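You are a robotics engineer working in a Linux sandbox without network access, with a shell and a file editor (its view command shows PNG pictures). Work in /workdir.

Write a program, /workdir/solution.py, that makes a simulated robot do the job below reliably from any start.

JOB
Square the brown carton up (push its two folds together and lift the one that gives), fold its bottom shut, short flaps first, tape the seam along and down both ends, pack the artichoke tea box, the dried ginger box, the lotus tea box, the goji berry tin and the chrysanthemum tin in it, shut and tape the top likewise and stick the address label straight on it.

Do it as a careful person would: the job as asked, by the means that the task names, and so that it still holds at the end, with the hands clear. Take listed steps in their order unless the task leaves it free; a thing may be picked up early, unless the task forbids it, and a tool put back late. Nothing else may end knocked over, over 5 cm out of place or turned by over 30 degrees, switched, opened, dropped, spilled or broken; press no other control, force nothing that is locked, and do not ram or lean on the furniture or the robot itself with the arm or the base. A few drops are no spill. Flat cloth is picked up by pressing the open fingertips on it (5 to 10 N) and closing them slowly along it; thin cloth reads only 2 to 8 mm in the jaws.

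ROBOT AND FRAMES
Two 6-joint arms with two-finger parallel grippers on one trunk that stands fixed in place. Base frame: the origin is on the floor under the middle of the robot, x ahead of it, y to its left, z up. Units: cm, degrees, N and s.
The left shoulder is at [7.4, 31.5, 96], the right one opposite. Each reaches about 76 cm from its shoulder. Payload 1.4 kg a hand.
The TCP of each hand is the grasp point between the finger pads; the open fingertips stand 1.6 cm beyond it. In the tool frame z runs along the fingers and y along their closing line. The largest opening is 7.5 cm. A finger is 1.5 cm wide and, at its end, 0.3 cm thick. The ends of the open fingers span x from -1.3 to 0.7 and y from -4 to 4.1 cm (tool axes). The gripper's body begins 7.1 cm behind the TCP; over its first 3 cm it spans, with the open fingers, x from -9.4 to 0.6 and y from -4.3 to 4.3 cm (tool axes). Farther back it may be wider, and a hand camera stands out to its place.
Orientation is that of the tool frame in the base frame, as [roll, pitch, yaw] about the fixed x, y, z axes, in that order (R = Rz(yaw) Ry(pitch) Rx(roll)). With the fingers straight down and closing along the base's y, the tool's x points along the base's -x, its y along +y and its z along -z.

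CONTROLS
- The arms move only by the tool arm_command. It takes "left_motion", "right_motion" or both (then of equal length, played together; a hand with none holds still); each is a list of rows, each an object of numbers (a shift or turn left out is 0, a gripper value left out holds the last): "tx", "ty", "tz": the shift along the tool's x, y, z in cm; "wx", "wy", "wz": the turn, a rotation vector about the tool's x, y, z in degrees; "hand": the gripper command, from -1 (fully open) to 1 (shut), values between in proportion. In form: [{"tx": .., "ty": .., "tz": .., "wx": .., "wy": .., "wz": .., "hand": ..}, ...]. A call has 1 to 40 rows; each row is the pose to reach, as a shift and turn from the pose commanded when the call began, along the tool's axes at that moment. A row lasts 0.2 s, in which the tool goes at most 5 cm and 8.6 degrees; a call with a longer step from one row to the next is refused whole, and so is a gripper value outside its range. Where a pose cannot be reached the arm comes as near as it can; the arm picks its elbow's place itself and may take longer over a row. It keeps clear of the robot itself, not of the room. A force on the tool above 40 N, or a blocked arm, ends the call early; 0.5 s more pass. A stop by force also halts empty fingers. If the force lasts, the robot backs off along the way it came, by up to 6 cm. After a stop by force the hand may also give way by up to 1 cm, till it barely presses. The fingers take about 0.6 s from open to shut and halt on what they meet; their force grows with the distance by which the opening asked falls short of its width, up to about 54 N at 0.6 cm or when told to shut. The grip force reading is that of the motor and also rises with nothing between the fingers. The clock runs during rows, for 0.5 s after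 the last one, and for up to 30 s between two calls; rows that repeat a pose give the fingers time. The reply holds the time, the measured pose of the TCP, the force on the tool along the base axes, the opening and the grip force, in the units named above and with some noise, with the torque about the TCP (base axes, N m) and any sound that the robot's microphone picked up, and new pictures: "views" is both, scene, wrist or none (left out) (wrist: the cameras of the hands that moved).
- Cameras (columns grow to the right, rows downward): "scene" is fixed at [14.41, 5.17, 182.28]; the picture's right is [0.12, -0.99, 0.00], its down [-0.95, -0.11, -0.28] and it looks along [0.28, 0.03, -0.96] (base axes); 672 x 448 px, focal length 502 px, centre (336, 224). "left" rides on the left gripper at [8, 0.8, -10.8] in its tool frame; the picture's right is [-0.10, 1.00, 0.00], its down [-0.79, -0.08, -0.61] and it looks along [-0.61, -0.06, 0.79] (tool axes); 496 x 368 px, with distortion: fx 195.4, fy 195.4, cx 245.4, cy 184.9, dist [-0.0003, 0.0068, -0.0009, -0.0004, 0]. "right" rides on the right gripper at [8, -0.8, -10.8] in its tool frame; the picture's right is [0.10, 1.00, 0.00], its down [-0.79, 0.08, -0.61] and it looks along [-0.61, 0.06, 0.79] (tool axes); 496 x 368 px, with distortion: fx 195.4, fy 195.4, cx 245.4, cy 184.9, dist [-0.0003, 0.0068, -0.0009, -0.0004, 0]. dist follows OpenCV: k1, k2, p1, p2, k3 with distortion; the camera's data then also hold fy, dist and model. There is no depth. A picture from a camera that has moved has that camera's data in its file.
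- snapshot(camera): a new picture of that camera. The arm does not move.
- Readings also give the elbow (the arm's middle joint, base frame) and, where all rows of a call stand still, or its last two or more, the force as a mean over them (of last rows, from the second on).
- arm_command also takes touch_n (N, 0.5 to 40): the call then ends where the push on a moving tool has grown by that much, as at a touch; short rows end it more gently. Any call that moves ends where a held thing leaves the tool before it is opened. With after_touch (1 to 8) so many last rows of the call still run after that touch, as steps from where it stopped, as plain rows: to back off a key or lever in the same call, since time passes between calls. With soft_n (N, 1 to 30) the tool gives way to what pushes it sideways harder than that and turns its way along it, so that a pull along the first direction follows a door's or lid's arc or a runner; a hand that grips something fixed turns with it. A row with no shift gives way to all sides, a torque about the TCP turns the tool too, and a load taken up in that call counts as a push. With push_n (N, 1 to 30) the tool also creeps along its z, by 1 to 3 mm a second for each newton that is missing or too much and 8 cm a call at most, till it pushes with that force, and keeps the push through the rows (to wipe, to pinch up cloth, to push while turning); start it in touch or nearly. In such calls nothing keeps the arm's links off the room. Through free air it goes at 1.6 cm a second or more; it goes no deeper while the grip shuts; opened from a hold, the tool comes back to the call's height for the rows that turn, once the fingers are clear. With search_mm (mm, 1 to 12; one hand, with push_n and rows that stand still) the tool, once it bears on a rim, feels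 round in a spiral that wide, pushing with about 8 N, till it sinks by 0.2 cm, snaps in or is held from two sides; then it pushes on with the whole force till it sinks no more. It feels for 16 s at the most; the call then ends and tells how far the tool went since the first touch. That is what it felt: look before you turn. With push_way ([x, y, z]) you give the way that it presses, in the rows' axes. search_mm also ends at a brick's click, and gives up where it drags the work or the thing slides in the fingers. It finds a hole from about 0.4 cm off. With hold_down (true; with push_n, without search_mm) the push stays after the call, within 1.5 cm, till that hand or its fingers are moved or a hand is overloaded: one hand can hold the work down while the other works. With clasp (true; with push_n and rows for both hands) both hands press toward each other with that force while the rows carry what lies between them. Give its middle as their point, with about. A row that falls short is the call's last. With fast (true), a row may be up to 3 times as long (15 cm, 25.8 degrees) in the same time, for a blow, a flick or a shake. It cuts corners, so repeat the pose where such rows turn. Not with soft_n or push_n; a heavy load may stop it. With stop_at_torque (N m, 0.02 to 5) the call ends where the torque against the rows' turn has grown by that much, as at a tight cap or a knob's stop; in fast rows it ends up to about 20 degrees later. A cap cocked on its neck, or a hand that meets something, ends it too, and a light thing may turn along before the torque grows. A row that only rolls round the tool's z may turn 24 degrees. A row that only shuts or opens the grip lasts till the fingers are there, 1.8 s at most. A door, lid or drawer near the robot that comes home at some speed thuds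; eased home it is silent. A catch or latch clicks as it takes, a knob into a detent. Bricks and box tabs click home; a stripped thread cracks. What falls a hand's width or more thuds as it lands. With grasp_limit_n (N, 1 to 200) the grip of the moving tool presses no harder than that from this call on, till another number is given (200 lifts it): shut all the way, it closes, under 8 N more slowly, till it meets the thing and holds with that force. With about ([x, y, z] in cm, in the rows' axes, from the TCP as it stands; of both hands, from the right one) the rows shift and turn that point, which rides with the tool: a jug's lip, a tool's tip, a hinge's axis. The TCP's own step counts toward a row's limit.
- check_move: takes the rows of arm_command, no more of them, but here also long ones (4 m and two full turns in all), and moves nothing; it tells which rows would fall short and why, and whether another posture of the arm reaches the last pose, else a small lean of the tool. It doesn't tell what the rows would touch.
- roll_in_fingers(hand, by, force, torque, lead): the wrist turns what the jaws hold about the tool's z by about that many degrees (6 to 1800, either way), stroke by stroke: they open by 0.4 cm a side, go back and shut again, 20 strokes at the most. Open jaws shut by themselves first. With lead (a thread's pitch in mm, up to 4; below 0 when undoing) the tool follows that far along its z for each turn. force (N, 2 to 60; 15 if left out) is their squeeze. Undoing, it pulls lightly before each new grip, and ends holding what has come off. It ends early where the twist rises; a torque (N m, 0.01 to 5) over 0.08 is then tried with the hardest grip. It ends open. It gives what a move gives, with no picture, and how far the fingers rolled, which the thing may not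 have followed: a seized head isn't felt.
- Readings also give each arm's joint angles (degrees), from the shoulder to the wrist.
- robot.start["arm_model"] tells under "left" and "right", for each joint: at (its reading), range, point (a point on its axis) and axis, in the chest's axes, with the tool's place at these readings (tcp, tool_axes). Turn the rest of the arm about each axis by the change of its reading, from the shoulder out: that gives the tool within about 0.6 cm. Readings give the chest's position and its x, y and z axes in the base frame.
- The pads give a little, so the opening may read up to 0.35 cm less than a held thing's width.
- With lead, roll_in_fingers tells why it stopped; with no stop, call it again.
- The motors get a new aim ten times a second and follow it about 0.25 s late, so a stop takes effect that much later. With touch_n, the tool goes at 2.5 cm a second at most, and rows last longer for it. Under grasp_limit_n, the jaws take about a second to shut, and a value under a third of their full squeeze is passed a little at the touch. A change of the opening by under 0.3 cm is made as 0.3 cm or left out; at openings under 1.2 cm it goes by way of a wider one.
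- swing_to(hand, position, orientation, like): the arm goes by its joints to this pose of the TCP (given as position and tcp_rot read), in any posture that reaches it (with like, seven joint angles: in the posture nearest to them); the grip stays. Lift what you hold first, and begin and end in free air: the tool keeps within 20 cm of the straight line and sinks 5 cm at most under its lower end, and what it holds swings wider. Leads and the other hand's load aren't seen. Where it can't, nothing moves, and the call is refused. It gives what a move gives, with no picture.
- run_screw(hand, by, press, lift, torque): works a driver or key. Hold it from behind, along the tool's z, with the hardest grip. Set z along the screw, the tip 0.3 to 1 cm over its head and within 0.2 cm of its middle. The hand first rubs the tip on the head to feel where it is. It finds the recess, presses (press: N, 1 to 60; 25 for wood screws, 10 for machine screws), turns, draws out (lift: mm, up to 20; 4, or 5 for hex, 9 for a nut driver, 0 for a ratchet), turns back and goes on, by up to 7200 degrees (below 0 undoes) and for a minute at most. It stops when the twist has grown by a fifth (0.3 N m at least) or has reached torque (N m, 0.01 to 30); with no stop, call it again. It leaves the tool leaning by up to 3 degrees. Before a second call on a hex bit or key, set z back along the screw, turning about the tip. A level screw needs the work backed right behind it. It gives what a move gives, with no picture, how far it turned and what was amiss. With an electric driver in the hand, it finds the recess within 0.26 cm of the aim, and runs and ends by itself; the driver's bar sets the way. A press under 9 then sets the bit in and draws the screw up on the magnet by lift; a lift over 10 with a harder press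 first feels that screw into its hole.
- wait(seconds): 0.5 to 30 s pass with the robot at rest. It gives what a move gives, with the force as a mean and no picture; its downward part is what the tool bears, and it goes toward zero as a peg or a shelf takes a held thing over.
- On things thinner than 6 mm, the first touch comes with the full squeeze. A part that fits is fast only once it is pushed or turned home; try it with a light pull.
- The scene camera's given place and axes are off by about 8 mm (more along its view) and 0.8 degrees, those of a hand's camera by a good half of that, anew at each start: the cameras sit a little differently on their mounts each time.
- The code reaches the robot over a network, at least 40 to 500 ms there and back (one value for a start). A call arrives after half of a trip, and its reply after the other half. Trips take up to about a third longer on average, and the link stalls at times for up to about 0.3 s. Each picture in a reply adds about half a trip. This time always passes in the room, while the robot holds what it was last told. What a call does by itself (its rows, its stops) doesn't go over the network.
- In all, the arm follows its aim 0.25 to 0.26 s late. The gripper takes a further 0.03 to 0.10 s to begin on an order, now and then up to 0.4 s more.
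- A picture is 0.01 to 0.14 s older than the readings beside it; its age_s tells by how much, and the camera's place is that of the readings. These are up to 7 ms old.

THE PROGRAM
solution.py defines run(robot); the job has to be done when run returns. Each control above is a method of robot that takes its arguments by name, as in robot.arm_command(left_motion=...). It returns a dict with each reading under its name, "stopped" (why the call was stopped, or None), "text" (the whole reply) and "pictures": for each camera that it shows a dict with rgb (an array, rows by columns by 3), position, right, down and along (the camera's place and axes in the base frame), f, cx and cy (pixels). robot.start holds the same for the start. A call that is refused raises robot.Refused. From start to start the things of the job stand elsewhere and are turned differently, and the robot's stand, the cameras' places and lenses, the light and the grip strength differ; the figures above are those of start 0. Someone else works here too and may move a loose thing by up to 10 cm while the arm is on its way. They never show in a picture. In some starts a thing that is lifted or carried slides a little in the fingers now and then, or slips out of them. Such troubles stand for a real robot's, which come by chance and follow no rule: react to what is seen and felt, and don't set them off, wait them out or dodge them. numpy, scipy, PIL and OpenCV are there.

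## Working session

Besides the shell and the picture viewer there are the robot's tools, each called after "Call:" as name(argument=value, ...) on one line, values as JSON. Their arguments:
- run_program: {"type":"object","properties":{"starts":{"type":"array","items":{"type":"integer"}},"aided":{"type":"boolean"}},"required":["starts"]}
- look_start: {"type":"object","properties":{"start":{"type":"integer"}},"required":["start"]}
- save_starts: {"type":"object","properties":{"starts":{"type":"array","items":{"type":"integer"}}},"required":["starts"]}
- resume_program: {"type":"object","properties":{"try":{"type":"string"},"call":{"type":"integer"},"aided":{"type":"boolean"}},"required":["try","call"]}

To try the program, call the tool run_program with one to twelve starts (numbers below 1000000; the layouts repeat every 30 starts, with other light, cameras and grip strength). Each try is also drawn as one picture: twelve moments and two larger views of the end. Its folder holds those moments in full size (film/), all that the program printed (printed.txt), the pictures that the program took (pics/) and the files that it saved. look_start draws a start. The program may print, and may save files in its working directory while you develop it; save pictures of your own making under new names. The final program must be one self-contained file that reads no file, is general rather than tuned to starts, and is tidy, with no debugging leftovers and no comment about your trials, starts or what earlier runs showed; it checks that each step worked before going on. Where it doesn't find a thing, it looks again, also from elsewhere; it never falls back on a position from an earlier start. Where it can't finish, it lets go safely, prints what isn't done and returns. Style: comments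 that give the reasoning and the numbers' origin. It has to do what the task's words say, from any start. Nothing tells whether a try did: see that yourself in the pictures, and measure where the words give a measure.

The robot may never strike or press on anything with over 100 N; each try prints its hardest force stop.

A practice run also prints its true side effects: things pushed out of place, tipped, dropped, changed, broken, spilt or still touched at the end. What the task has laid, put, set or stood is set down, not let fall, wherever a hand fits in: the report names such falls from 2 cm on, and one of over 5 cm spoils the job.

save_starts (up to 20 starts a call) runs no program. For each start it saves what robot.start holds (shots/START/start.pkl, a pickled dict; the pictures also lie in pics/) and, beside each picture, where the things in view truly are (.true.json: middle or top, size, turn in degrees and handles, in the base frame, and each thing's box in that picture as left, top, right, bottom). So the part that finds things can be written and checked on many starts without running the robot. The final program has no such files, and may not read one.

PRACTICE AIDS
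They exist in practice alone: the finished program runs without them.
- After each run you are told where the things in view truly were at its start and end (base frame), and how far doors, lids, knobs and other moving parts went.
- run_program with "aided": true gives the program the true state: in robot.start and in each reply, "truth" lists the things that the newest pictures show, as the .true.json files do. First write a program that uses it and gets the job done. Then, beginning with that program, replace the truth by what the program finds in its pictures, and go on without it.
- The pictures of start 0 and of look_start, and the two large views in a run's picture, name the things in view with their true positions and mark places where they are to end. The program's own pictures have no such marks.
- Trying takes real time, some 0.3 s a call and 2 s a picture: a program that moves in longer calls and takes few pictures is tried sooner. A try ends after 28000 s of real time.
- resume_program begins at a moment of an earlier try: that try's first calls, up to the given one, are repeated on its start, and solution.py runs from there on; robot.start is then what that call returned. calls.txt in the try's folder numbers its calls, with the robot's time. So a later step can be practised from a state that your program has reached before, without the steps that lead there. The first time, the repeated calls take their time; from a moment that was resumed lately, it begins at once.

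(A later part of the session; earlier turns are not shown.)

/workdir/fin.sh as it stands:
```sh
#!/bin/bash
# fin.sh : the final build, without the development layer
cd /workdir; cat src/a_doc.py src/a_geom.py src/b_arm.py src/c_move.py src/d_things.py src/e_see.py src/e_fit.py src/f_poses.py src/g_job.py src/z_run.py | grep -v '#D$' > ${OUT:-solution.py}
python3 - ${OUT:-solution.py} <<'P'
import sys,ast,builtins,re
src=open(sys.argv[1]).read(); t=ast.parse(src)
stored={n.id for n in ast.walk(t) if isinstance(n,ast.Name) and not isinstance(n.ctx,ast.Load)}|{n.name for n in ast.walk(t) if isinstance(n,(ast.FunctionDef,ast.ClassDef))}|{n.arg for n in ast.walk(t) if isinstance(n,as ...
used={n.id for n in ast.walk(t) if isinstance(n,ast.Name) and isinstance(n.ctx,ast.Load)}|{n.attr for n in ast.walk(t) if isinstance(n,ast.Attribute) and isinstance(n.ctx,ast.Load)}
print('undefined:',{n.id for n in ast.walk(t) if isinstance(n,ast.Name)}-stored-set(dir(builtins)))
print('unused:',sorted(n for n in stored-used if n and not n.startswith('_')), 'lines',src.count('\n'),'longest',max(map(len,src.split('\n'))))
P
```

```bash
cd /workdir; ./fin.sh; md5sum solution.py; cp solution.py old/final_076.py; python3 -c "import ast;ast.parse(open('solution.py').read())"; diff old/final_061.py solution.py | grep -c '^[<>]'; sed -n 1,8p solution.py; sed -n '/def take_gun/,/def press_seam/p' solution.py; tail -15 solution.py; grep -n -i -E "open\(|trial|earlier run|start [0-9]|debug|TODO|note\(|DEV" solution.py
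```

```text
undefined: set()
unused: ['run'] lines 2498 longest 165
666b362b069bde11235f9011e1712a20  solution.py
216
"""Squares a flat carton up, folds and tapes its bottom, packs it, shuts and tapes its top and labels it.

The parts, in this order: geometry; the arms' shape and reach; moving the soft arms; the things; pictures;
finding things; how the hands stand for each piece of work; the job. Units are cm, degrees, N and s.
"""
import collections
import contextlib
import copy
    def take_gun(self):
        arms = self.arms
        self.reach_for('tape gun', 'left', 5, self.way_to_gun)
        if abs(arms.grip('left', 0, grasp_limit_n=200) - GRIPPED['tape gun']) > 0.5:
            arms.grip('left', 5)
            raise Trouble('the tape gun is not between the fingers')
        self.hold('tape gun', 'left', GUN_GRIP, GUN_BALLS)
        arms.load['left'] = GUN_WEIGHT * Z, GUN_GRIP.inv() @ GUN_BALANCE
        self.eyes.doubt('left arm', (0, 0.7, 0.7, 0.7, 0.3, 0.3))  # the load bends the arm beyond what the motors feel
        arms.move(left=arms.goal['left'] + 9 * Z, speed=10)
        self.eyes.take('scene', 'left')
        self.check_gun(GUN_GRIP.inv())

    def check_gun(self, was):
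        """In the last pictures. Hanging askew or from the fingertips, it would brush the carton or fall."""
        self.check_held('tape gun')
        found = self.eyes.look_at_held('tape gun', was)
        far, round_ = (self.world.places['tape gun'] @ GUN_GRIP).gap(Pose())
        if not found or far > 3 or round_ > 15:
            raise Trouble('the tape gun has slid in the fingers')

    def with_gun(self, y, z, lean, onward=0, down=0, x=0):
        """The left hand's pose for a place of the roller, however the gun sits in the fingers."""
        gun, x = self.world.places['tape gun'], x + SIDESTEPS[self.bad_strips % len(SIDESTEPS)]
        return self.carton.rim @ (gun_over(x, y, z, lean) @ gun.inv()).pushing((0, onward, -down), gun.p)

    def gun_aloft(self, y, lean, up=4):
        return self.carton.rim @ aloft(self.carton.rim.inv() @ self.with_gun(y, TOP + up, lean))

    def roller(self):
        return self.carton.rim.inv() @ self.eyes.place('tape gun').p

    def bring_gun(self, opening=None, **goals):
        was = self.world.places['tape gun']
        self.approach(opening, **goals)
        self.check_gun(was)

    def tape(self):
        """A short piece holds the flaps, so that the right hand can get out of the way of the whole strip."""
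        if not self.flaps_held and not self.taped:
            self.fold_shut()
        if self.flaps_held or not self.check_tape():
            if not self.flaps_held:
                if self.shoved():
                    self.back_to_site()
                self.press_seam()
            self.take_gun()
            if self.flaps_held:
                self.tack()
            self.lay_strip()
            self.put_back('tape gun')
            if not self.check_tape():
                self.bad_strips += 1
                raise Trouble('the tape does not cover the seam and both ends')
        self.bad_strips = 0

    def check_flaps(self):
        """The long flaps come up together, and the pictures may show it of only one."""
        self.taped = min(self.flap('near'), self.flap('far')) > 72
        self.carton.set_flaps(90, *OUT)
        if not self.taped:
            raise Trouble('the tape does not hold the flaps')

    def too_low(self):
        """By how much the roller is lower than the joints tell; for when it bears on the top."""
        return np.clip(self.roller()[2] - TOP, -1, 2)

    def shoved(self):
        """Whether the carton is far from its chosen place, or where the left wrist meets its stop: the gun's weight takes 6 degrees of its way."""
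        chain, hands = self.arms.chain['left'], [gun_over(*station[:4]) @ GUN_GRIP for station in TAPE_RIGHT + TAPE_LEFT]
        here, there = (chain.margin(chain.solve([self.carton.copy(place=place).rim @ hand for hand in hands])).min()
                       for place in (self.carton.place, self.site))
        far, round_ = self.carton.place.gap(self.site)
        return here < min(6, there - 3) or far > 5 or round_ > 18

    def back_to_site(self):
        """Clasp the ends 3 cm under the rim and carry it there, barely off the table."""
        arms, up = self.arms, (self.carton.rim.p[2] - TABLE - 3) * Z
        clasps = [Pose(up, turn(tilt * Y)) for tilt in (30, 15, 45, 0)]
        eases = self.ease([(s, hand_balls(0), [[place @ clasp @ clasping(s, off=2.5) for place in (self.carton.place, self.site)] for clasp in clasps])
                           for s in SIDES])
        clasp = clasps[int(np.argmax(np.minimum(eases, 2)))]
        self.approach(SHUT, **{s: self.carton.place @ clasp @ clasping(s, off=2.5) for s in SIDES})
        start, end = self.carton.place @ clasp, self.site @ clasp
        arms.try_move(**{s: [start @ clasping(s, off=0.5), start @ clasping(s, 2), start @ clasping(s, 10.5)] for s in SIDES}, speed=4, rest=2)
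        arms.try_move(**{s: [point @ clasping(s, 10.5) for point in (start + 1.4 * Z, end + 1.4 * Z, end)] for s in SIDES}, speed=4, spin=12)
        self.carton.place = self.site
        arms.move(**{s: [end @ clasping(s), end @ clasping(s, off=2.5), end @ clasping(s, off=3) + 6 * Z] for s in SIDES}, speed=(5, 5, 10))
        self.see()

    def press_seam(self):
        if not found or off > 3 or crooked > 8:
            raise Trouble('the label does not lie straight on the carton')


def run(robot):
    job = Job(robot)
    steps = job.steps()
    for done, (_, step) in enumerate(steps):
        try:
            job.attempt(step)
        except MISHAPS as trouble:
            job.give_up()
            print('Stopped, as %s. Not done: %s.' % (trouble, ', '.join(dict.fromkeys(name for name, _ in steps[done:]))))
            return
    print('The carton is packed, taped and labelled.')
```

Call:
run_program(starts=[840,843,847,850,851,854,856,858,860,862,866,868], aided=false)

```text
start 840: the program ran to its end; ended at 804 s after 477 calls; force stops 0; side effects: none; picture: runs/076_start840/film.png
truly, at the start (base frame, cm): brown carton middle [44.8, 3.5, 74.2], turned -79.0 degrees; artichoke tea box middle [65.2, 36.2, 76.8], turned -91.0 degrees; brown carton inside top [40.4, 2.6, 81.8], turned -79.0 degrees; dried ginger box middle [57.8, 36.2, 76.8], turned -91.0 degrees; lotus tea box middle [50.4, 36.3, 76.8], turned -91.0 degrees; goji berry tin middle [62.9, 25.4, 76.8], turned -91.0 degrees; chrysanthemum tin middle [52.9, 25.5, 76.8], turned -91.0 degrees; address label middle [55.8, -31.3, 81.5], turned -77.0 degrees; brown carton front bottom flap middle [36.1, 1.7, 74.2], turned to 0.0 degrees (shut 90.0, open 0.0);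 brown carton left bottom flap middle [35.8, 5.2, 74.8], turned to 0.0 degrees (shut 90.0, open 0.0); brown carton back bottom flap middle [39.0, -13.0, 75.1], turned to 0.0 degrees (shut 90.0, open 0.0); brown carton left wall middle [44.1, 6.9, 74.8], turned to 2.0 degrees (shut 90.0, open 0.0); brown carton back wall middle [47.8, -11.2, 75.1], turned to 178.0 degrees (shut 90.0, open 0.0); red tape gun middle [39.3, 34.0, 76.9], turned -90.0 degrees; brown carton left top flap middle [52.4, 8.6, 74.8], turned to 0.0 degrees (shut 90.0, open 0.0); brown carton front top flap middle [53.5, 5.2, 74.2], turned to 0.0 degrees (shut 90.0, open 0.0)
truly, at the end (base frame, cm): brown carton middle [49.2, 0.3, 79.2], turned -123.0 degrees; address label middle [45.6, 3.2, 84.5], turned -34.0 degrees; red tape gun middle [39.4, 34.3, 76.9], turned -90.0 degrees; brown carton back top flap middle [39.8, 7.1, 84.3], turned to 90.2 degrees (shut 90.0, open 0.0); brown carton back wall middle [36.6, 9.2, 79.2], turned to 87.8 degrees (shut 90.0, open 0.0); brown carton left top flap middle [46.8, 11.0, 83.9], turned to 90.0 degrees (shut 90.0, open 0.0); brown carton left wall middle [49.0, 14.1, 79.2], turned to 92.2 degrees (shut 90.0, open 0.0); brown carton right wall middle [36.8, -4.6, 79.2], turned to 92.2 degrees (shut 90.0, open 0.0); label feeder middle [58.3, -30.7, 77.7], turned -77.0 degrees; brown carton right top flap middle [39.0, -1.5, 83.9], turned to 90.0 degrees (shut 90.0, open 0.0); herb order board middle [58.0, 31.2, 74.4], turned -91.0 degrees; brown carton front top flap middle [46.0, 2.4, 84.3], turned to 90.3 degrees (shut 90.0, open 0.0)
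truly, parts that move: brown carton front bottom flap turns from 90 (shut) to 0 (open) degrees: 0 at the start, 0 to 90.3 on the way, 90 at the end; brown carton left bottom flap turns from 90 (shut) to 0 (open) degrees: 0 at the start, -1.2 to 127.2 on the way, 89.7 at the end; brown carton back bottom flap turns from 90 (shut) to 0 (open) degrees: 0 at the start, -21.1 to 90.3 on the way, 90 at the end; brown carton left wall turns from 90 (shut) to 0 (open) degrees: 2 at the start, 2 to 120.9 on the way, 92.2 at the end; brown carton back wall turns from 90 (shut) to 0 (open) degrees: 178 at the start, 45 to 178 on the way, 87.8 at the end; brown carton left top flap turns from 90 (shut) to 0 (open) degrees: 0 at the start, -3.7 to 130.4 on the way, 90 at the end; brown carton front top flap turns from 90 (shut) to 0 (open) degrees: 0 at the start, -16.4 to 90.3 on the way, 90.3 at the end; brown carton right bottom flap turns from 90 (shut) to 0 (open) degrees: -0 at the start, -0 to 129.7 on the way, 89.7 at the end
The carton is packed, taped and labelled.

start 843: the program ran to its end; ended at 896 s after 468 calls; force stops 0; side effects: none; picture: runs/076_start843/film.png
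truly, at the start (base frame, cm): brown carton middle [41.8, 1.0, 74.2], turned -90.0 degrees; artichoke tea box middle [60.0, 31.5, 76.8], turned -90.0 degrees; brown carton inside top [37.3, 1.0, 81.8], turned -90.0 degrees; dried ginger box middle [52.6, 31.5, 76.8], turned -90.0 degrees; lotus tea box middle [45.2, 31.5, 76.8], turned -90.0 degrees; goji berry tin middle [57.8, 20.7, 76.8], turned -90.0 degrees; chrysanthemum tin middle [47.8, 20.7, 76.8], turned -90.0 degrees; address label middle [52.7, -31.5, 81.5], turned -90.0 degrees; brown carton back bottom flap middle [32.9, -14.0, 75.1], turned to 0.0 degrees (shut 90.0, open 0.0); brown carton front bottom flap middle [32.9, 1.0, 74.2], turned to 0.0 degrees (shut 90.0, open 0.0); brown carton left bottom flap middle [33.3, 4.5, 74.8], turned to 0.0 degrees (shut 90.0, open 0.0); brown carton back wall middle [41.8, -14.0, 75.1], turned to 178.0 degrees (shut 90.0, open 0.0); brown carton left wall middle [41.8, 4.5, 74.8], turned to 2.0 degrees (shut 90.0, open 0.0); brown carton back top flap middle [50.7, -14.0, 75.1], turned to 0.0 degrees (shut 90.0, open 0.0); brown carton front top flap middle [50.7, 1.0, 74.2], turned to 0.0 degrees (shut 90.0, open 0.0); brown carton left top flap middle [50.3, 4.5, 74.8], turned to 0.0 degrees (shut 90.0, open 0.0)
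truly, at the end (base frame, cm): brown carton middle [47.4, -2.6, 79.2], turned -120.0 degrees; address label middle [43.8, 0.2, 84.5], turned -31.0 degrees; red tape gun middle [34.2, 28.0, 76.9], turned -88.0 degrees; brown carton right wall middle [35.3, -8.2, 79.2], turned to 92.3 degrees (shut 90.0, open 0.0); label feeder middle [55.3, -31.5, 77.7], turned -90.0 degrees; brown carton right top flap middle [37.4, -4.9, 83.9], turned to 90.0 degrees (shut 90.0, open 0.0); brown carton left top flap middle [44.5, 7.9, 83.9], turned to 90.0 degrees (shut 90.0, open 0.0); brown carton back top flap middle [37.8, 3.7, 84.3], turned to 90.2 degrees (shut 90.0, open 0.0); brown carton back wall middle [34.5, 5.6, 79.2], turned to 87.7 degrees (shut 90.0, open 0.0); herb order board middle [52.8, 26.5, 74.4], turned -90.0 degrees; brown carton left wall middle [46.6, 11.2, 79.2], turned to 92.3 degrees (shut 90.0, open 0.0); brown carton front top flap middle [44.1, -0.7, 84.3], turned to 90.3 degrees (shut 90.0, open 0.0)
truly, parts that move: brown carton back bottom flap turns from 90 (shut) to 0 (open) degrees: 0 at the start, -19.7 to 90.3 on the way, 90 at the end; brown carton front bottom flap turns from 90 (shut) to 0 (open) degrees: 0 at the start, 0 to 90.3 on the way, 90 at the end; brown carton left bottom flap turns from 90 (shut) to 0 (open) degrees: 0 at the start, 0 to 122.9 on the way, 89.7 at the end; brown carton back wall turns from 90 (shut) to 0 (open) degrees: 178 at the start, 45 to 178 on the way, 87.7 at the end; brown carton left wall turns from 90 (shut) to 0 (open) degrees: 2 at the start, 2 to 135 on the way, 92.3 at the end; brown carton back top flap turns from 90 (shut) to 0 (open) degrees: 0 at the start, -1.1 to 90.3 on the way, 90.2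 at the end; brown carton front top flap turns from 90 (shut) to 0 (open) degrees: 0 at the start, -16.7 to 90.3 on the way, 90.3 at the end; brown carton left top flap turns from 90 (shut) to 0 (open) degrees: 0 at the start, -4.1 to 124.4 on the way, 90 at the end
The carton is packed, taped and labelled.

start 847: the program ran to its end; ended at 850 s after 493 calls; force stops 0; side effects: none; picture: runs/076_start847/film.png
truly, at the start (base frame, cm): brown carton middle [31.1, 0.5, 74.2], turned -84.0 degrees; artichoke tea box middle [55.0, 31.5, 76.8], turned -90.0 degrees; brown carton inside top [26.6, 0.0, 81.8], turned -84.0 degrees; dried ginger box middle [47.6, 31.5, 76.8], turned -90.0 degrees; lotus tea box middle [40.2, 31.5, 76.8], turned -90.0 degrees; goji berry tin middle [52.8, 20.7, 76.8], turned -90.0 degrees; chrysanthemum tin middle [42.8, 20.7, 76.8], turned -90.0 degrees; address label middle [41.8, -35.3, 81.5], turned -66.0 degrees; brown carton front bottom flap middle [22.2, -0.5, 74.2], turned to 0.0 degrees (shut 90.0, open 0.0); brown carton left bottom flap middle [22.3, 3.1, 74.8], turned to 0.0 degrees (shut 90.0, open 0.0); brown carton left wall middle [30.7, 4.0, 74.8], turned to 2.0 degrees (shut 90.0, open 0.0); brown carton back wall middle [32.7, -14.4, 75.1], turned to 178.0 degrees (shut 90.0, open 0.0); brown carton back bottom flap middle [23.8, -15.4, 75.1], turned to 0.0 degrees (shut 90.0, open 0.0); brown carton front top flap middle [39.9, 1.4, 74.2], turned to 0.0 degrees (shut 90.0, open 0.0); brown carton left top flap middle [39.1, 4.9, 74.8], turned to 0.0 degrees (shut 90.0, open 0.0); brown carton back top flap middle [41.5, -13.5, 75.1], turned to 0.0 degrees (shut 90.0, open 0.0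)
truly, at the end (base frame, cm): brown carton middle [45.1, -2.2, 79.2], turned -115.0 degrees; address label middle [41.3, 0.0, 84.5], turned -26.0 degrees; red tape gun middle [29.1, 29.8, 76.9], turned -90.0 degrees; label feeder middle [44.2, -34.3, 77.7], turned -66.0 degrees; herb order board middle [47.8, 26.5, 74.4], turned -90.0 degrees; brown carton left top flap middle [41.3, 8.1, 83.9], turned to 90.0 degrees (shut 90.0, open 0.0); brown carton right wall middle [33.5, -8.8, 79.2], turned to 92.4 degrees (shut 90.0, open 0.0); brown carton right top flap middle [35.3, -5.4, 83.9], turned to 90.0 degrees (shut 90.0, open 0.0); brown carton left wall middle [43.1, 11.5, 79.2], turned to 92.4 degrees (shut 90.0, open 0.0); brown carton back top flap middle [34.9, 3.3, 84.3], turned to 90.2 degrees (shut 90.0, open 0.0); brown carton back wall middle [31.5, 4.9, 79.2], turned to 87.6 degrees (shut 90.0, open 0.0); water cooler cool paddle middle [54.3, 59.5, 80.1], turned to -0.0 degrees (shut 0.0, open 22.0); brown carton front top flap middle [41.7, -0.6, 84.3], turned to 90.3 degrees (shut 90.0, open 0.0)
truly, parts that move: brown carton front bottom flap turns from 90 (shut) to 0 (open) degrees: 0 at the start, -0.1 to 90.3 on the way, 90 at the end; brown carton left bottom flap turns from 90 (shut) to 0 (open) degrees: 0 at the start, 0 to 130.1 on the way, 89.7 at the end; brown carton left wall turns from 90 (shut) to 0 (open) degrees: 2 at the start, 2 to 94.7 on the way, 92.4 at the end; brown carton back wall turns from 90 (shut) to 0 (open) degrees: 178 at the start, 45 to 178 on the way, 87.6 at the end; brown carton back bottom flap turns from 90 (shut) to 0 (open) degrees: 0 at the start, -21.3 to 90.3 on the way, 90 at the end; brown carton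 front top flap turns from 90 (shut) to 0 (open) degrees: 0 at the start, -17.8 to 90.3 on the way, 90.3 at the end; brown carton left top flap turns from 90 (shut) to 0 (open) degrees: 0 at the start, -3 to 128.6 on the way, 90 at the end; brown carton back top flap turns from 90 (shut) to 0 (open) degrees: 0 at the start, -0.4 to 90.3 on the way, 90.2 at the end
The carton is packed, taped and labelled.

start 850: the program ran to its end; ended at 958 s after 497 calls; force stops 0; side effects: none; picture: runs/076_start850/film.png
truly, at the start (base frame, cm): brown carton middle [46.8, 6.0, 74.2], turned -90.0 degrees; artichoke tea box middle [65.0, 36.5, 76.8], turned -90.0 degrees; brown carton inside top [42.3, 6.0, 81.8], turned -90.0 degrees; dried ginger box middle [57.6, 36.5, 76.8], turned -90.0 degrees; lotus tea box middle [50.2, 36.5, 76.8], turned -90.0 degrees; goji berry tin middle [62.8, 25.7, 76.8], turned -90.0 degrees; chrysanthemum tin middle [52.8, 25.7, 76.8], turned -90.0 degrees; address label middle [57.7, -26.5, 81.5], turned -90.0 degrees; brown carton right bottom flap middle [38.3, -12.5, 74.4], turned to -0.0 degrees (shut 90.0, open 0.0); brown carton back bottom flap middle [37.9, -9.0, 75.1], turned to 0.0 degrees (shut 90.0, open 0.0); label feeder middle [60.3, -26.5, 77.7], turned -90.0 degrees; brown carton right wall middle [46.8, -12.5, 74.4], turned to 2.0 degrees (shut 90.0, open 0.0); red tape gun middle [39.3, 34.0, 76.9], turned -90.0 degrees; brown carton back wall middle [46.8, -9.0, 75.1], turned to 178.0 degrees (shut 90.0, open 0.0); brown carton back top flap middle [55.7, -9.0, 75.1], turned to 0.0 degrees (shut 90.0, open 0.0)
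truly, at the end (base frame, cm): brown carton middle [49.5, -1.0, 79.2], turned -121.0 degrees; address label middle [45.6, 1.9, 84.5], turned -31.0 degrees; red tape gun middle [39.5, 34.2, 76.9], turned -90.0 degrees; brown carton left top flap middle [46.7, 9.6, 83.9], turned to 90.0 degrees (shut 90.0, open 0.0); brown carton back top flap middle [39.9, 5.5, 84.3], turned to 90.2 degrees (shut 90.0, open 0.0); brown carton back wall middle [36.6, 7.4, 79.2], turned to 87.6 degrees (shut 90.0, open 0.0); brown carton right wall middle [37.4, -6.4, 79.2], turned to 92.4 degrees (shut 90.0, open 0.0); brown carton left wall middle [48.8, 12.8, 79.2], turned to 92.4 degrees (shut 90.0, open 0.0); brown carton right top flap middle [39.5, -3.2, 83.9], turned to 90.0 degrees (shut 90.0, open 0.0); herb order board middle [57.8, 31.5, 74.4], turned -90.0 degrees; label feeder middle [60.3, -26.5, 77.7], turned -90.0 degrees; brown carton front top flap middle [46.2, 1.0, 84.3], turned to 90.3 degrees (shut 90.0, open 0.0)
truly, parts that move: brown carton right bottom flap turns from 90 (shut) to 0 (open) degrees: -0 at the start, -0 to 129.1 on the way, 89.8 at the end; brown carton back bottom flap turns from 90 (shut) to 0 (open) degrees: 0 at the start, -20.4 to 90.3 on the way, 90 at the end; brown carton right wall turns from 90 (shut) to 0 (open) degrees: 2 at the start, 2 to 135 on the way, 92.4 at the end; brown carton back wall turns from 90 (shut) to 0 (open) degrees: 178 at the start, 45 to 178 on the way, 87.6 at the end; brown carton back top flap turns from 90 (shut) to 0 (open) degrees: 0 at the start, -0.7 to 90.3 on the way, 90.2 at the end; brown carton left bottom flap turns from 90 (shut) to 0 (open) degrees: 0 at the start, 0 to 127.1 on the way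, 89.7 at the end; brown carton front bottom flap turns from 90 (shut) to 0 (open) degrees: 0 at the start, 0 to 90.3 on the way, 90 at the end; brown carton left wall turns from 90 (shut) to 0 (open) degrees: 2 at the start, 2 to 135 on the way, 92.4 at the end
The carton is packed, taped and labelled.

start 851: the program ran to its end; ended at 895 s after 461 calls; force stops 0; side effects: none; picture: runs/076_start851/film.png
truly, at the start (base frame, cm): brown carton middle [44.3, 10.1, 74.2], turned -81.0 degrees; artichoke tea box middle [65.0, 41.5, 76.8], turned -90.0 degrees; brown carton inside top [39.9, 9.4, 81.8], turned -81.0 degrees; dried ginger box middle [57.6, 41.5, 76.8], turned -90.0 degrees; lotus tea box middle [50.2, 41.5, 76.8], turned -90.0 degrees; goji berry tin middle [62.8, 30.7, 76.8], turned -90.0 degrees; chrysanthemum tin middle [52.8, 30.7, 76.8], turned -90.0 degrees; address label middle [52.4, -26.5, 81.5], turned -69.0 degrees; brown carton back bottom flap middle [37.9, -6.1, 75.1], turned to 0.0 degrees (shut 90.0, open 0.0); brown carton front bottom flap middle [35.5, 8.7, 74.2], turned to 0.0 degrees (shut 90.0, open 0.0); brown carton left bottom flap middle [35.4, 12.2, 74.8], turned to 0.0 degrees (shut 90.0, open 0.0); brown carton back wall middle [46.7, -4.7, 75.1], turned to 178.0 degrees (shut 90.0, open 0.0); red tape gun middle [39.3, 39.0, 76.9], turned -90.0 degrees; brown carton left wall middle [43.8, 13.6, 74.8], turned to 2.0 degrees (shut 90.0, open 0.0); brown carton back top flap middle [55.5, -3.3, 75.1], turned to 0.0 degrees (shut 90.0, open 0.0); brown carton front top flap middle [53.1, 11.5, 74.2], turned to 0.0 degrees (shut 90.0, open 0.0)
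truly, at the end (base frame, cm): brown carton middle [49.4, 2.8, 79.2], turned -122.0 degrees; address label middle [45.5, 5.2, 84.5], turned -32.0 degrees; red tape gun middle [39.5, 39.3, 76.9], turned -89.0 degrees; brown carton back top flap middle [39.4, 8.6, 84.3], turned to 90.2 degrees (shut 90.0, open 0.0); brown carton back wall middle [36.2, 10.6, 79.2], turned to 91.3 degrees (shut 90.0, open 0.0); brown carton left top flap middle [46.8, 12.9, 83.9], turned to 90.0 degrees (shut 90.0, open 0.0); label feeder middle [54.8, -25.5, 77.7], turned -69.0 degrees; brown carton left wall middle [48.7, 16.2, 79.2], turned to 88.7 degrees (shut 90.0, open 0.0); brown carton right wall middle [36.9, -2.8, 79.2], turned to 88.7 degrees (shut 90.0, open 0.0); brown carton right top flap middle [38.8, 0.5, 83.9], turned to 90.0 degrees (shut 90.0, open 0.0); brown carton front top flap middle [46.2, 4.8, 84.3], turned to 90.3 degrees (shut 90.0, open 0.0); herb order board middle [57.8, 36.5, 74.4], turned -90.0 degrees
truly, parts that move: brown carton back bottom flap turns from 90 (shut) to 0 (open) degrees: 0 at the start, -20.2 to 90.3 on the way, 90 at the end; brown carton front bottom flap turns from 90 (shut) to 0 (open) degrees: 0 at the start, -1.1 to 90.3 on the way, 90 at the end; brown carton left bottom flap turns from 90 (shut) to 0 (open) degrees: 0 at the start, 0 to 126.5 on the way, 89.7 at the end; brown carton back wall turns from 90 (shut) to 0 (open) degrees: 178 at the start, 45 to 178 on the way, 91.3 at the end; brown carton left wall turns from 90 (shut) to 0 (open) degrees: 2 at the start, 2 to 107.2 on the way, 88.7 at the end; brown carton back top flap turns from 90 (shut) to 0 (open) degrees: 0 at the start, -0.4 to 90.3 on the way,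 90.2 at the end; brown carton front top flap turns from 90 (shut) to 0 (open) degrees: 0 at the start, -17.2 to 90.3 on the way, 90.3 at the end; brown carton left top flap turns from 90 (shut) to 0 (open) degrees: 0 at the start, -2 to 129.5 on the way, 90 at the end
The carton is packed, taped and labelled.

start 854: the program ran to its end; ended at 831 s after 465 calls; force stops 0; side effects: none; picture: runs/076_start854/film.png
truly, at the start (base frame, cm): brown carton middle [41.4, 4.5, 74.2], turned -88.0 degrees; artichoke tea box middle [65.0, 36.5, 76.8], turned -90.0 degrees; brown carton inside top [36.9, 4.4, 81.8], turned -88.0 degrees; dried ginger box middle [57.6, 36.5, 76.8], turned -90.0 degrees; lotus tea box middle [50.2, 36.5, 76.8], turned -90.0 degrees; goji berry tin middle [62.8, 25.7, 76.8], turned -90.0 degrees; chrysanthemum tin middle [52.8, 25.7, 76.8], turned -90.0 degrees; address label middle [55.2, -31.3, 81.5], turned -78.0 degrees; brown carton back bottom flap middle [33.1, -10.8, 75.1], turned to 0.0 degrees (shut 90.0, open 0.0); brown carton front bottom flap middle [32.5, 4.2, 74.2], turned to 0.0 degrees (shut 90.0, open 0.0); brown carton left bottom flap middle [32.8, 7.7, 74.8], turned to 0.0 degrees (shut 90.0, open 0.0); brown carton back wall middle [42.0, -10.4, 75.1], turned to 178.0 degrees (shut 90.0, open 0.0); brown carton left wall middle [41.3, 8.0, 74.8], turned to 2.0 degrees (shut 90.0, open 0.0); brown carton back top flap middle [50.8, -10.1, 75.1], turned to 0.0 degrees (shut 90.0, open 0.0); brown carton front top flap middle [50.3, 4.9, 74.2], turned to 0.0 degrees (shut 90.0, open 0.0); brown carton left top flap middle [49.8, 8.4, 74.8], turned to 0.0 degrees (shut 90.0, open 0.0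)
truly, at the end (base frame, cm): brown carton middle [48.6, -2.4, 79.2], turned -123.0 degrees; address label middle [44.7, 0.6, 84.5], turned -33.0 degrees; red tape gun middle [39.5, 34.4, 76.9], turned -89.0 degrees; brown carton right wall middle [36.2, -7.2, 79.2], turned to 92.4 degrees (shut 90.0, open 0.0); brown carton right top flap middle [38.5, -4.2, 83.9], turned to 90.0 degrees (shut 90.0, open 0.0); brown carton back wall middle [36.2, 6.6, 79.2], turned to 87.6 degrees (shut 90.0, open 0.0); label feeder middle [57.8, -30.7, 77.7], turned -78.0 degrees; brown carton back top flap middle [39.3, 4.5, 84.3], turned to 90.2 degrees (shut 90.0, open 0.0); brown carton left top flap middle [46.3, 8.3, 83.9], turned to 90.0 degrees (shut 90.0, open 0.0); brown carton left wall middle [48.5, 11.4, 79.2], turned to 92.4 degrees (shut 90.0, open 0.0); herb order board middle [57.8, 31.5, 74.4], turned -90.0 degrees; brown carton front top flap middle [45.4, -0.3, 84.3], turned to 90.3 degrees (shut 90.0, open 0.0)
truly, parts that move: brown carton back bottom flap turns from 90 (shut) to 0 (open) degrees: 0 at the start, -21.4 to 90.3 on the way, 90 at the end; brown carton front bottom flap turns from 90 (shut) to 0 (open) degrees: 0 at the start, -0.1 to 90.3 on the way, 90 at the end; brown carton left bottom flap turns from 90 (shut) to 0 (open) degrees: 0 at the start, 0 to 129.4 on the way, 89.7 at the end; brown carton back wall turns from 90 (shut) to 0 (open) degrees: 178 at the start, 45 to 178 on the way, 87.6 at the end; brown carton left wall turns from 90 (shut) to 0 (open) degrees: 2 at the start, 2 to 135 on the way, 92.4 at the end; brown carton back top flap turns from 90 (shut) to 0 (open) degrees: 0 at the start, -0.9 to 90.3 on the way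, 90.2 at the end; brown carton front top flap turns from 90 (shut) to 0 (open) degrees: 0 at the start, -16.5 to 90.3 on the way, 90.3 at the end; brown carton left top flap turns from 90 (shut) to 0 (open) degrees: 0 at the start, -4.3 to 127.1 on the way, 90 at the end
The carton is packed, taped and labelled.

start 856: the program ran to its end; ended at 720 s after 436 calls; force stops 0; side effects: none; picture: runs/076_start856/film.png
truly, at the start (base frame, cm): brown carton middle [46.8, 11.0, 74.2], turned -90.0 degrees; artichoke tea box middle [65.0, 41.5, 76.8], turned -90.0 degrees; brown carton inside top [42.3, 11.0, 81.8], turned -90.0 degrees; dried ginger box middle [57.6, 41.5, 76.8], turned -90.0 degrees; lotus tea box middle [50.2, 41.5, 76.8], turned -90.0 degrees; goji berry tin middle [62.8, 30.7, 76.8], turned -90.0 degrees; chrysanthemum tin middle [52.8, 30.7, 76.8], turned -90.0 degrees; address label middle [57.7, -21.5, 81.5], turned -90.0 degrees; brown carton back bottom flap middle [37.9, -4.0, 75.1], turned to 0.0 degrees (shut 90.0, open 0.0); brown carton front bottom flap middle [37.9, 11.0, 74.2], turned to 0.0 degrees (shut 90.0, open 0.0); brown carton left bottom flap middle [38.3, 14.5, 74.8], turned to 0.0 degrees (shut 90.0, open 0.0); brown carton back wall middle [46.8, -4.0, 75.1], turned to 178.0 degrees (shut 90.0, open 0.0); brown carton left wall middle [46.8, 14.5, 74.8], turned to 2.0 degrees (shut 90.0, open 0.0); brown carton back top flap middle [55.7, -4.0, 75.1], turned to 0.0 degrees (shut 90.0, open 0.0); red tape gun middle [39.3, 39.0, 76.9], turned -90.0 degrees; brown carton front top flap middle [55.7, 11.0, 74.2], turned to 0.0 degrees (shut 90.0, open 0.0)
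truly, at the end (base frame, cm): brown carton middle [48.4, 0.8, 79.2], turned -122.0 degrees; address label middle [45.0, 3.4, 84.5], turned -33.0 degrees; red tape gun middle [39.4, 39.2, 76.9], turned -90.0 degrees; brown carton back top flap middle [38.9, 7.4, 84.3], turned to 90.3 degrees (shut 90.0, open 0.0); brown carton left top flap middle [45.8, 11.4, 83.9], turned to 90.0 degrees (shut 90.0, open 0.0); brown carton back wall middle [35.7, 9.4, 79.2], turned to 87.6 degrees (shut 90.0, open 0.0); brown carton left wall middle [47.9, 14.6, 79.2], turned to 92.4 degrees (shut 90.0, open 0.0); brown carton right wall middle [36.2, -4.4, 79.2], turned to 92.4 degrees (shut 90.0, open 0.0); brown carton right top flap middle [38.3, -1.3, 83.9], turned to 90.0 degrees (shut 90.0, open 0.0); herb order board middle [57.8, 36.5, 74.4], turned -90.0 degrees; brown carton front top flap middle [45.2, 2.8, 84.3], turned to 90.3 degrees (shut 90.0, open 0.0); label feeder middle [60.3, -21.5, 77.7], turned -90.0 degrees
truly, parts that move: brown carton back bottom flap turns from 90 (shut) to 0 (open) degrees: 0 at the start, -20.6 to 90.3 on the way, 90 at the end; brown carton front bottom flap turns from 90 (shut) to 0 (open) degrees: 0 at the start, 0 to 90.3 on the way, 90 at the end; brown carton left bottom flap turns from 90 (shut) to 0 (open) degrees: 0 at the start, 0 to 125.2 on the way, 89.7 at the end; brown carton back wall turns from 90 (shut) to 0 (open) degrees: 178 at the start, 45 to 178 on the way, 87.6 at the end; brown carton left wall turns from 90 (shut) to 0 (open) degrees: 2 at the start, 2 to 110.1 on the way, 92.4 at the end; brown carton back top flap turns from 90 (shut) to 0 (open) degrees: 0 at the start, -0.8 to 90.3 on the way, 90.3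 at the end; brown carton front top flap turns from 90 (shut) to 0 (open) degrees: 0 at the start, -17.5 to 90.3 on the way, 90.3 at the end; brown carton left top flap turns from 90 (shut) to 0 (open) degrees: 0 at the start, -4 to 123.8 on the way, 90 at the end
The carton is packed, taped and labelled.

start 858: the program ran to its end; ended at 907 s after 493 calls; force stops 0; side effects: none; picture: runs/076_start858/film.png
truly, at the start (base frame, cm): brown carton middle [48.4, -0.9, 74.2], turned -85.0 degrees; artichoke tea box middle [70.0, 31.5, 76.8], turned -90.0 degrees; brown carton inside top [44.0, -1.3, 81.8], turned -85.0 degrees; dried ginger box middle [62.6, 31.5, 76.8], turned -90.0 degrees; lotus tea box middle [55.2, 31.5, 76.8], turned -90.0 degrees; goji berry tin middle [67.8, 20.7, 76.8], turned -90.0 degrees; chrysanthemum tin middle [57.8, 20.7, 76.8], turned -90.0 degrees; address label middle [56.6, -35.2, 81.5], turned -116.0 degrees; brown carton front bottom flap middle [39.6, -1.7, 74.2], turned to 0.0 degrees (shut 90.0, open 0.0); brown carton left bottom flap middle [39.7, 1.8, 74.8], turned to 0.0 degrees (shut 90.0, open 0.0); brown carton back bottom flap middle [40.9, -16.6, 75.1], turned to 0.0 degrees (shut 90.0, open 0.0); brown carton left wall middle [48.1, 2.6, 74.8], turned to 2.0 degrees (shut 90.0, open 0.0); brown carton back wall middle [49.8, -15.8, 75.1], turned to 178.0 degrees (shut 90.0, open 0.0); brown carton left top flap middle [56.6, 3.3, 74.8], turned to 0.0 degrees (shut 90.0, open 0.0); brown carton front top flap middle [57.3, -0.1, 74.2], turned to 0.0 degrees (shut 90.0, open 0.0); brown carton back top flap middle [58.6, -15.1, 75.1], turned to 0.0 degrees (shut 90.0, open 0.0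)
truly, at the end (base frame, cm): brown carton middle [51.9, -3.6, 79.2], turned -128.0 degrees; address label middle [48.6, -0.8, 84.5], turned -38.0 degrees; red tape gun middle [44.3, 29.6, 76.9], turned -89.0 degrees; brown carton right wall middle [39.0, -7.5, 79.2], turned to 91.3 degrees (shut 90.0, open 0.0); brown carton right top flap middle [41.5, -4.6, 83.9], turned to 90.0 degrees (shut 90.0, open 0.0); brown carton back wall middle [40.0, 6.2, 79.2], turned to 88.7 degrees (shut 90.0, open 0.0); label feeder middle [58.9, -36.3, 77.7], turned -116.0 degrees; brown carton back top flap middle [43.0, 3.8, 84.3], turned to 90.2 degrees (shut 90.0, open 0.0); brown carton left top flap middle [50.4, 7.2, 83.9], turned to 90.0 degrees (shut 90.0, open 0.0); brown carton left wall middle [52.8, 10.1, 79.2], turned to 91.3 degrees (shut 90.0, open 0.0); brown carton front top flap middle [48.9, -1.2, 84.3], turned to 90.3 degrees (shut 90.0, open 0.0)
truly, parts that move: brown carton front bottom flap turns from 90 (shut) to 0 (open) degrees: 0 at the start, -0.5 to 90.3 on the way, 90 at the end; brown carton left bottom flap turns from 90 (shut) to 0 (open) degrees: 0 at the start, 0 to 126.4 on the way, 89.7 at the end; brown carton back bottom flap turns from 90 (shut) to 0 (open) degrees: 0 at the start, -20.3 to 90.3 on the way, 90 at the end; brown carton left wall turns from 90 (shut) to 0 (open) degrees: 2 at the start, 2 to 94.8 on the way, 91.3 at the end; brown carton back wall turns from 90 (shut) to 0 (open) degrees: 178 at the start, 45 to 178 on the way, 88.7 at the end; brown carton left top flap turns from 90 (shut) to 0 (open) degrees: 0 at the start, -1.7 to 124.1 on the way, 90 at the end; brown carton front top flap turns from 90 (shut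) to 0 (open) degrees: 0 at the start, -16.8 to 90.3 on the way, 90.3 at the end; brown carton back top flap turns from 90 (shut) to 0 (open) degrees: 0 at the start, -1.3 to 90.3 on the way, 90.2 at the end
The carton is packed, taped and labelled.

start 860: the program ran to its end; ended at 800 s after 475 calls; force stops 0; side effects: none; picture: runs/076_start860/film.png
truly, at the start (base frame, cm): brown carton middle [40.3, -2.7, 74.2], turned -88.0 degrees; artichoke tea box middle [60.0, 31.5, 76.8], turned -90.0 degrees; brown carton inside top [35.9, -2.8, 81.8], turned -88.0 degrees; dried ginger box middle [52.6, 31.5, 76.8], turned -90.0 degrees; lotus tea box middle [45.2, 31.5, 76.8], turned -90.0 degrees; goji berry tin middle [57.8, 20.7, 76.8], turned -90.0 degrees; chrysanthemum tin middle [47.8, 20.7, 76.8], turned -90.0 degrees; address label middle [49.8, -36.2, 81.5], turned -78.0 degrees; brown carton right bottom flap middle [32.5, -21.5, 74.4], turned to -0.0 degrees (shut 90.0, open 0.0); label feeder middle [52.3, -35.7, 77.7], turned -78.0 degrees; brown carton back bottom flap middle [32.0, -18.0, 75.1], turned to 0.0 degrees (shut 90.0, open 0.0); brown carton right wall middle [40.9, -21.2, 74.4], turned to 2.0 degrees (shut 90.0, open 0.0); water cooler cool paddle middle [59.4, 59.5, 80.1], turned to -0.0 degrees (shut 0.0, open 22.0); brown carton back wall middle [40.8, -17.7, 75.1], turned to 178.0 degrees (shut 90.0, open 0.0); red tape gun middle [33.8, 29.0, 76.9], turned -89.0 degrees; brown carton back top flap middle [49.7, -17.4, 75.1], turned to 0.0 degrees (shut 90.0, open 0.0)
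truly, at the end (base frame, cm): brown carton middle [47.6, -2.0, 79.2], turned -121.0 degrees; address label middle [43.2, 0.4, 84.5], turned -31.0 degrees; red tape gun middle [34.1, 29.3, 76.9], turned -88.0 degrees; label feeder middle [52.3, -35.7, 77.7], turned -78.0 degrees; brown carton right wall middle [35.2, -7.7, 79.2], turned to 88.9 degrees (shut 90.0, open 0.0); brown carton right top flap middle [37.1, -4.4, 83.9], turned to 90.0 degrees (shut 90.0, open 0.0); brown carton left top flap middle [44.8, 8.2, 83.9], turned to 90.0 degrees (shut 90.0, open 0.0); brown carton back top flap middle [37.6, 3.7, 84.3], turned to 90.2 degrees (shut 90.0, open 0.0); brown carton back wall middle [34.3, 5.7, 79.2], turned to 91.1 degrees (shut 90.0, open 0.0); herb order board middle [52.8, 26.5, 74.4], turned -90.0 degrees; brown carton left wall middle [46.7, 11.5, 79.2], turned to 88.9 degrees (shut 90.0, open 0.0); brown carton front top flap middle [44.4, 0.0, 84.3], turned to 90.3 degrees (shut 90.0, open 0.0)
truly, parts that move: brown carton right bottom flap turns from 90 (shut) to 0 (open) degrees: -0 at the start, -0 to 129.6 on the way, 89.8 at the end; brown carton back bottom flap turns from 90 (shut) to 0 (open) degrees: 0 at the start, -22 to 90.3 on the way, 90 at the end; brown carton right wall turns from 90 (shut) to 0 (open) degrees: 2 at the start, 2 to 135 on the way, 88.9 at the end; water cooler cool paddle turns from 0 (shut) to 22 (open) degrees: -0 at the start, -0 to -0 on the way, -0 at the end; brown carton back wall turns from 90 (shut) to 0 (open) degrees: 178 at the start, 45 to 178 on the way, 91.1 at the end; brown carton back top flap turns from 90 (shut) to 0 (open) degrees: 0 at the start, -0.2 to 90.3 on the way, 90.2 at the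 end; brown carton front bottom flap turns from 90 (shut) to 0 (open) degrees: 0 at the start, -1.1 to 90.3 on the way, 90 at the end; brown carton left bottom flap turns from 90 (shut) to 0 (open) degrees: 0 at the start, 0 to 126.3 on the way, 89.7 at the end
The carton is packed, taped and labelled.

start 862: the program ran to its end; ended at 848 s after 443 calls; force stops 0; side effects: none; picture: runs/076_start862/film.png
truly, at the start (base frame, cm): brown carton middle [41.8, 11.0, 74.2], turned -90.0 degrees; artichoke tea box middle [60.0, 41.5, 76.8], turned -90.0 degrees; brown carton inside top [37.3, 11.0, 81.8], turned -90.0 degrees; dried ginger box middle [52.6, 41.5, 76.8], turned -90.0 degrees; lotus tea box middle [45.2, 41.5, 76.8], turned -90.0 degrees; goji berry tin middle [57.8, 30.7, 76.8], turned -90.0 degrees; chrysanthemum tin middle [47.8, 30.7, 76.8], turned -90.0 degrees; address label middle [52.7, -21.5, 81.5], turned -90.0 degrees; red tape gun middle [34.3, 39.0, 76.9], turned -90.0 degrees; herb order board middle [52.8, 36.5, 74.4], turned -90.0 degrees; brown carton left bottom flap middle [33.3, 14.5, 74.8], turned to 0.0 degrees (shut 90.0, open 0.0); label feeder middle [55.3, -21.5, 77.7], turned -90.0 degrees; brown carton left wall middle [41.8, 14.5, 74.8], turned to 2.0 degrees (shut 90.0, open 0.0); brown carton right bottom flap middle [33.3, -7.5, 74.4], turned to -0.0 degrees (shut 90.0, open 0.0); brown carton front bottom flap middle [32.9, 11.0, 74.2], turned to 0.0 degrees (shut 90.0, open 0.0); brown carton right wall middle [41.8, -7.5, 74.4], turned to 2.0 degrees (shut 90.0, open 0.0)
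truly, at the end (base frame, cm): brown carton middle [46.6, 1.5, 79.2], turned -117.0 degrees; address label middle [43.2, 3.4, 84.5], turned -27.0 degrees; red tape gun middle [34.9, 39.6, 76.9], turned -89.0 degrees; brown carton left top flap middle [43.1, 11.9, 83.9], turned to 90.0 degrees (shut 90.0, open 0.0); brown carton back top flap middle [36.6, 7.3, 84.3], turned to 90.2 degrees (shut 90.0, open 0.0); brown carton left wall middle [45.0, 15.3, 79.2], turned to 92.4 degrees (shut 90.0, open 0.0); brown carton back wall middle [33.2, 9.1, 79.2], turned to 87.6 degrees (shut 90.0, open 0.0); herb order board middle [52.8, 36.5, 74.4], turned -90.0 degrees; brown carton right wall middle [34.8, -4.6, 79.2], turned to 92.4 degrees (shut 90.0, open 0.0); brown carton right top flap middle [36.7, -1.3, 83.9], turned to 90.0 degrees (shut 90.0, open 0.0); label feeder middle [55.3, -21.5, 77.7], turned -90.0 degrees; brown carton front top flap middle [43.2, 3.3, 84.3], turned to 90.3 degrees (shut 90.0, open 0.0)
truly, parts that move: brown carton left bottom flap turns from 90 (shut) to 0 (open) degrees: 0 at the start, 0 to 132.1 on the way, 89.7 at the end; brown carton left wall turns from 90 (shut) to 0 (open) degrees: 2 at the start, 2 to 135 on the way, 92.4 at the end; brown carton right bottom flap turns from 90 (shut) to 0 (open) degrees: -0 at the start, -0 to 129.2 on the way, 89.7 at the end; brown carton front bottom flap turns from 90 (shut) to 0 (open) degrees: 0 at the start, -0.3 to 90.3 on the way, 90 at the end; brown carton right wall turns from 90 (shut) to 0 (open) degrees: 2 at the start, 2 to 135 on the way, 92.4 at the end; brown carton back bottom flap turns from 90 (shut) to 0 (open) degrees: 0 at the start, -21 to 90.3 on the way,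 90 at the end; brown carton left top flap turns from 90 (shut) to 0 (open) degrees: 0 at the start, -3.1 to 127.4 on the way, 90 at the end; brown carton back wall turns from 90 (shut) to 0 (open) degrees: 178 at the start, 45 to 178 on the way, 87.6 at the end
The carton is packed, taped and labelled.

start 866: the program ran to its end; ended at 829 s after 471 calls; force stops 0; side effects: none; picture: runs/076_start866/film.png
truly, at the start (base frame, cm): brown carton middle [46.8, 1.0, 74.2], turned -90.0 degrees; artichoke tea box middle [65.0, 31.5, 76.8], turned -90.0 degrees; brown carton inside top [42.3, 1.0, 81.8], turned -90.0 degrees; dried ginger box middle [57.6, 31.5, 76.8], turned -90.0 degrees; lotus tea box middle [50.2, 31.5, 76.8], turned -90.0 degrees; goji berry tin middle [62.8, 20.7, 76.8], turned -90.0 degrees; chrysanthemum tin middle [52.8, 20.7, 76.8], turned -90.0 degrees; address label middle [57.7, -31.5, 81.5], turned -90.0 degrees; brown carton right bottom flap middle [38.3, -17.5, 74.4], turned to -0.0 degrees (shut 90.0, open 0.0); brown carton back bottom flap middle [37.9, -14.0, 75.1], turned to 0.0 degrees (shut 90.0, open 0.0); label feeder middle [60.3, -31.5, 77.7], turned -90.0 degrees; red tape gun middle [39.3, 29.0, 76.9], turned -90.0 degrees; brown carton back wall middle [46.8, -14.0, 75.1], turned to 178.0 degrees (shut 90.0, open 0.0); water cooler cool paddle middle [64.3, 59.5, 80.1], turned to -0.0 degrees (shut 0.0, open 22.0); water cooler cold paddle middle [64.3, 70.5, 80.1], turned to -0.0 degrees (shut 0.0, open 22.0); brown carton back top flap middle [55.7, -14.0, 75.1], turned to 0.0 degrees (shut 90.0, open 0.0)
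truly, at the end (base frame, cm): brown carton middle [49.4, -2.8, 79.2], turned -123.0 degrees; address label middle [45.7, 0.3, 84.5], turned -33.0 degrees; red tape gun middle [39.5, 27.7, 76.9], turned -90.0 degrees; brown carton right wall middle [37.0, -7.8, 79.2], turned to 92.1 degrees (shut 90.0, open 0.0); brown carton right top flap middle [39.2, -4.7, 83.9], turned to 90.0 degrees (shut 90.0, open 0.0); brown carton left top flap middle [47.0, 7.9, 83.9], turned to 90.0 degrees (shut 90.0, open 0.0); brown carton back top flap middle [40.0, 3.9, 84.3], turned to 90.2 degrees (shut 90.0, open 0.0); brown carton back wall middle [36.8, 6.0, 79.2], turned to 87.9 degrees (shut 90.0, open 0.0); brown carton left wall middle [49.1, 11.0, 79.2], turned to 92.1 degrees (shut 90.0, open 0.0); label feeder middle [60.3, -31.5, 77.7], turned -90.0 degrees; herb order board middle [57.8, 26.5, 74.4], turned -90.0 degrees; brown carton front top flap middle [46.2, -0.7, 84.3], turned to 90.3 degrees (shut 90.0, open 0.0)
truly, parts that move: brown carton right bottom flap turns from 90 (shut) to 0 (open) degrees: -0 at the start, -0 to 134.1 on the way, 89.7 at the end; brown carton back bottom flap turns from 90 (shut) to 0 (open) degrees: 0 at the start, -22.6 to 90.3 on the way, 90 at the end; brown carton back wall turns from 90 (shut) to 0 (open) degrees: 178 at the start, 45 to 178 on the way, 87.9 at the end; water cooler cool paddle turns from 0 (shut) to 22 (open) degrees: -0 at the start, -0 to -0 on the way, -0 at the end; water cooler cold paddle turns from 0 (shut) to 22 (open) degrees: -0 at the start, -0 to -0 on the way, -0 at the end; brown carton back top flap turns from 90 (shut) to 0 (open) degrees: 0 at the start, -0.9 to 90.3 on the way, 90.2 at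 the end; brown carton left bottom flap turns from 90 (shut) to 0 (open) degrees: 0 at the start, 0 to 129.5 on the way, 89.7 at the end; brown carton front bottom flap turns from 90 (shut) to 0 (open) degrees: 0 at the start, -0.2 to 90.3 on the way, 90 at the end
The carton is packed, taped and labelled.

start 868: the program ran to its end; ended at 838 s after 449 calls; force stops 0; side effects: none; picture: runs/076_start868/film.png
truly, at the start (base frame, cm): brown carton middle [46.8, 1.0, 74.2], turned -90.0 degrees; artichoke tea box middle [65.0, 31.5, 76.8], turned -90.0 degrees; brown carton inside top [42.3, 1.0, 81.8], turned -90.0 degrees; dried ginger box middle [57.6, 31.5, 76.8], turned -90.0 degrees; lotus tea box middle [50.2, 31.5, 76.8], turned -90.0 degrees; goji berry tin middle [62.8, 20.7, 76.8], turned -90.0 degrees; chrysanthemum tin middle [52.8, 20.7, 76.8], turned -90.0 degrees; address label middle [57.7, -31.5, 81.5], turned -90.0 degrees; brown carton back bottom flap middle [37.9, -14.0, 75.1], turned to 0.0 degrees (shut 90.0, open 0.0); brown carton front bottom flap middle [37.9, 1.0, 74.2], turned to 0.0 degrees (shut 90.0, open 0.0); brown carton left bottom flap middle [38.3, 4.5, 74.8], turned to 0.0 degrees (shut 90.0, open 0.0); brown carton back wall middle [46.8, -14.0, 75.1], turned to 178.0 degrees (shut 90.0, open 0.0); brown carton left wall middle [46.8, 4.5, 74.8], turned to 2.0 degrees (shut 90.0, open 0.0); red tape gun middle [39.3, 29.0, 76.9], turned -90.0 degrees; brown carton back top flap middle [55.7, -14.0, 75.1], turned to 0.0 degrees (shut 90.0, open 0.0); brown carton front top flap middle [55.7, 1.0, 74.2], turned to 0.0 degrees (shut 90.0, open 0.0)
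truly, at the end (base frame, cm): brown carton middle [49.0, -3.0, 79.2], turned -123.0 degrees; address label middle [45.4, -0.3, 84.5], turned -34.0 degrees; red tape gun middle [38.8, 29.1, 76.9], turned -90.0 degrees; brown carton right wall middle [36.5, -8.2, 79.2], turned to 89.6 degrees (shut 90.0, open 0.0); brown carton right top flap middle [38.6, -5.0, 83.9], turned to 90.0 degrees (shut 90.0, open 0.0); label feeder middle [60.3, -31.5, 77.7], turned -90.0 degrees; brown carton back wall middle [36.1, 5.3, 79.2], turned to 90.4 degrees (shut 90.0, open 0.0); brown carton back top flap middle [39.3, 3.2, 84.3], turned to 90.2 degrees (shut 90.0, open 0.0); brown carton left top flap middle [46.6, 7.4, 83.9], turned to 90.0 degrees (shut 90.0, open 0.0); brown carton front top flap middle [45.8, -0.9, 84.3], turned to 90.3 degrees (shut 90.0, open 0.0); brown carton left wall middle [48.6, 10.6, 79.2], turned to 89.6 degrees (shut 90.0, open 0.0); herb order board middle [57.8, 26.5, 74.4], turned -90.0 degrees
truly, parts that move: brown carton back bottom flap turns from 90 (shut) to 0 (open) degrees: 0 at the start, -21.7 to 90.3 on the way, 90 at the end; brown carton front bottom flap turns from 90 (shut) to 0 (open) degrees: 0 at the start, -1.1 to 90.3 on the way, 90 at the end; brown carton left bottom flap turns from 90 (shut) to 0 (open) degrees: 0 at the start, 0 to 124.9 on the way, 89.7 at the end; brown carton back wall turns from 90 (shut) to 0 (open) degrees: 178 at the start, 45 to 178 on the way, 90.4 at the end; brown carton left wall turns from 90 (shut) to 0 (open) degrees: 2 at the start, 2 to 135 on the way, 89.6 at the end; brown carton back top flap turns from 90 (shut) to 0 (open) degrees: 0 at the start, -1 to 90.3 on the way, 90.2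 at the end; brown carton front top flap turns from 90 (shut) to 0 (open) degrees: 0 at the start, -14.9 to 90.3 on the way, 90.3 at the end; brown carton right bottom flap turns from 90 (shut) to 0 (open) degrees: -0 at the start, -0 to 129.2 on the way, 89.7 at the end
The carton is packed, taped and labelled.
```

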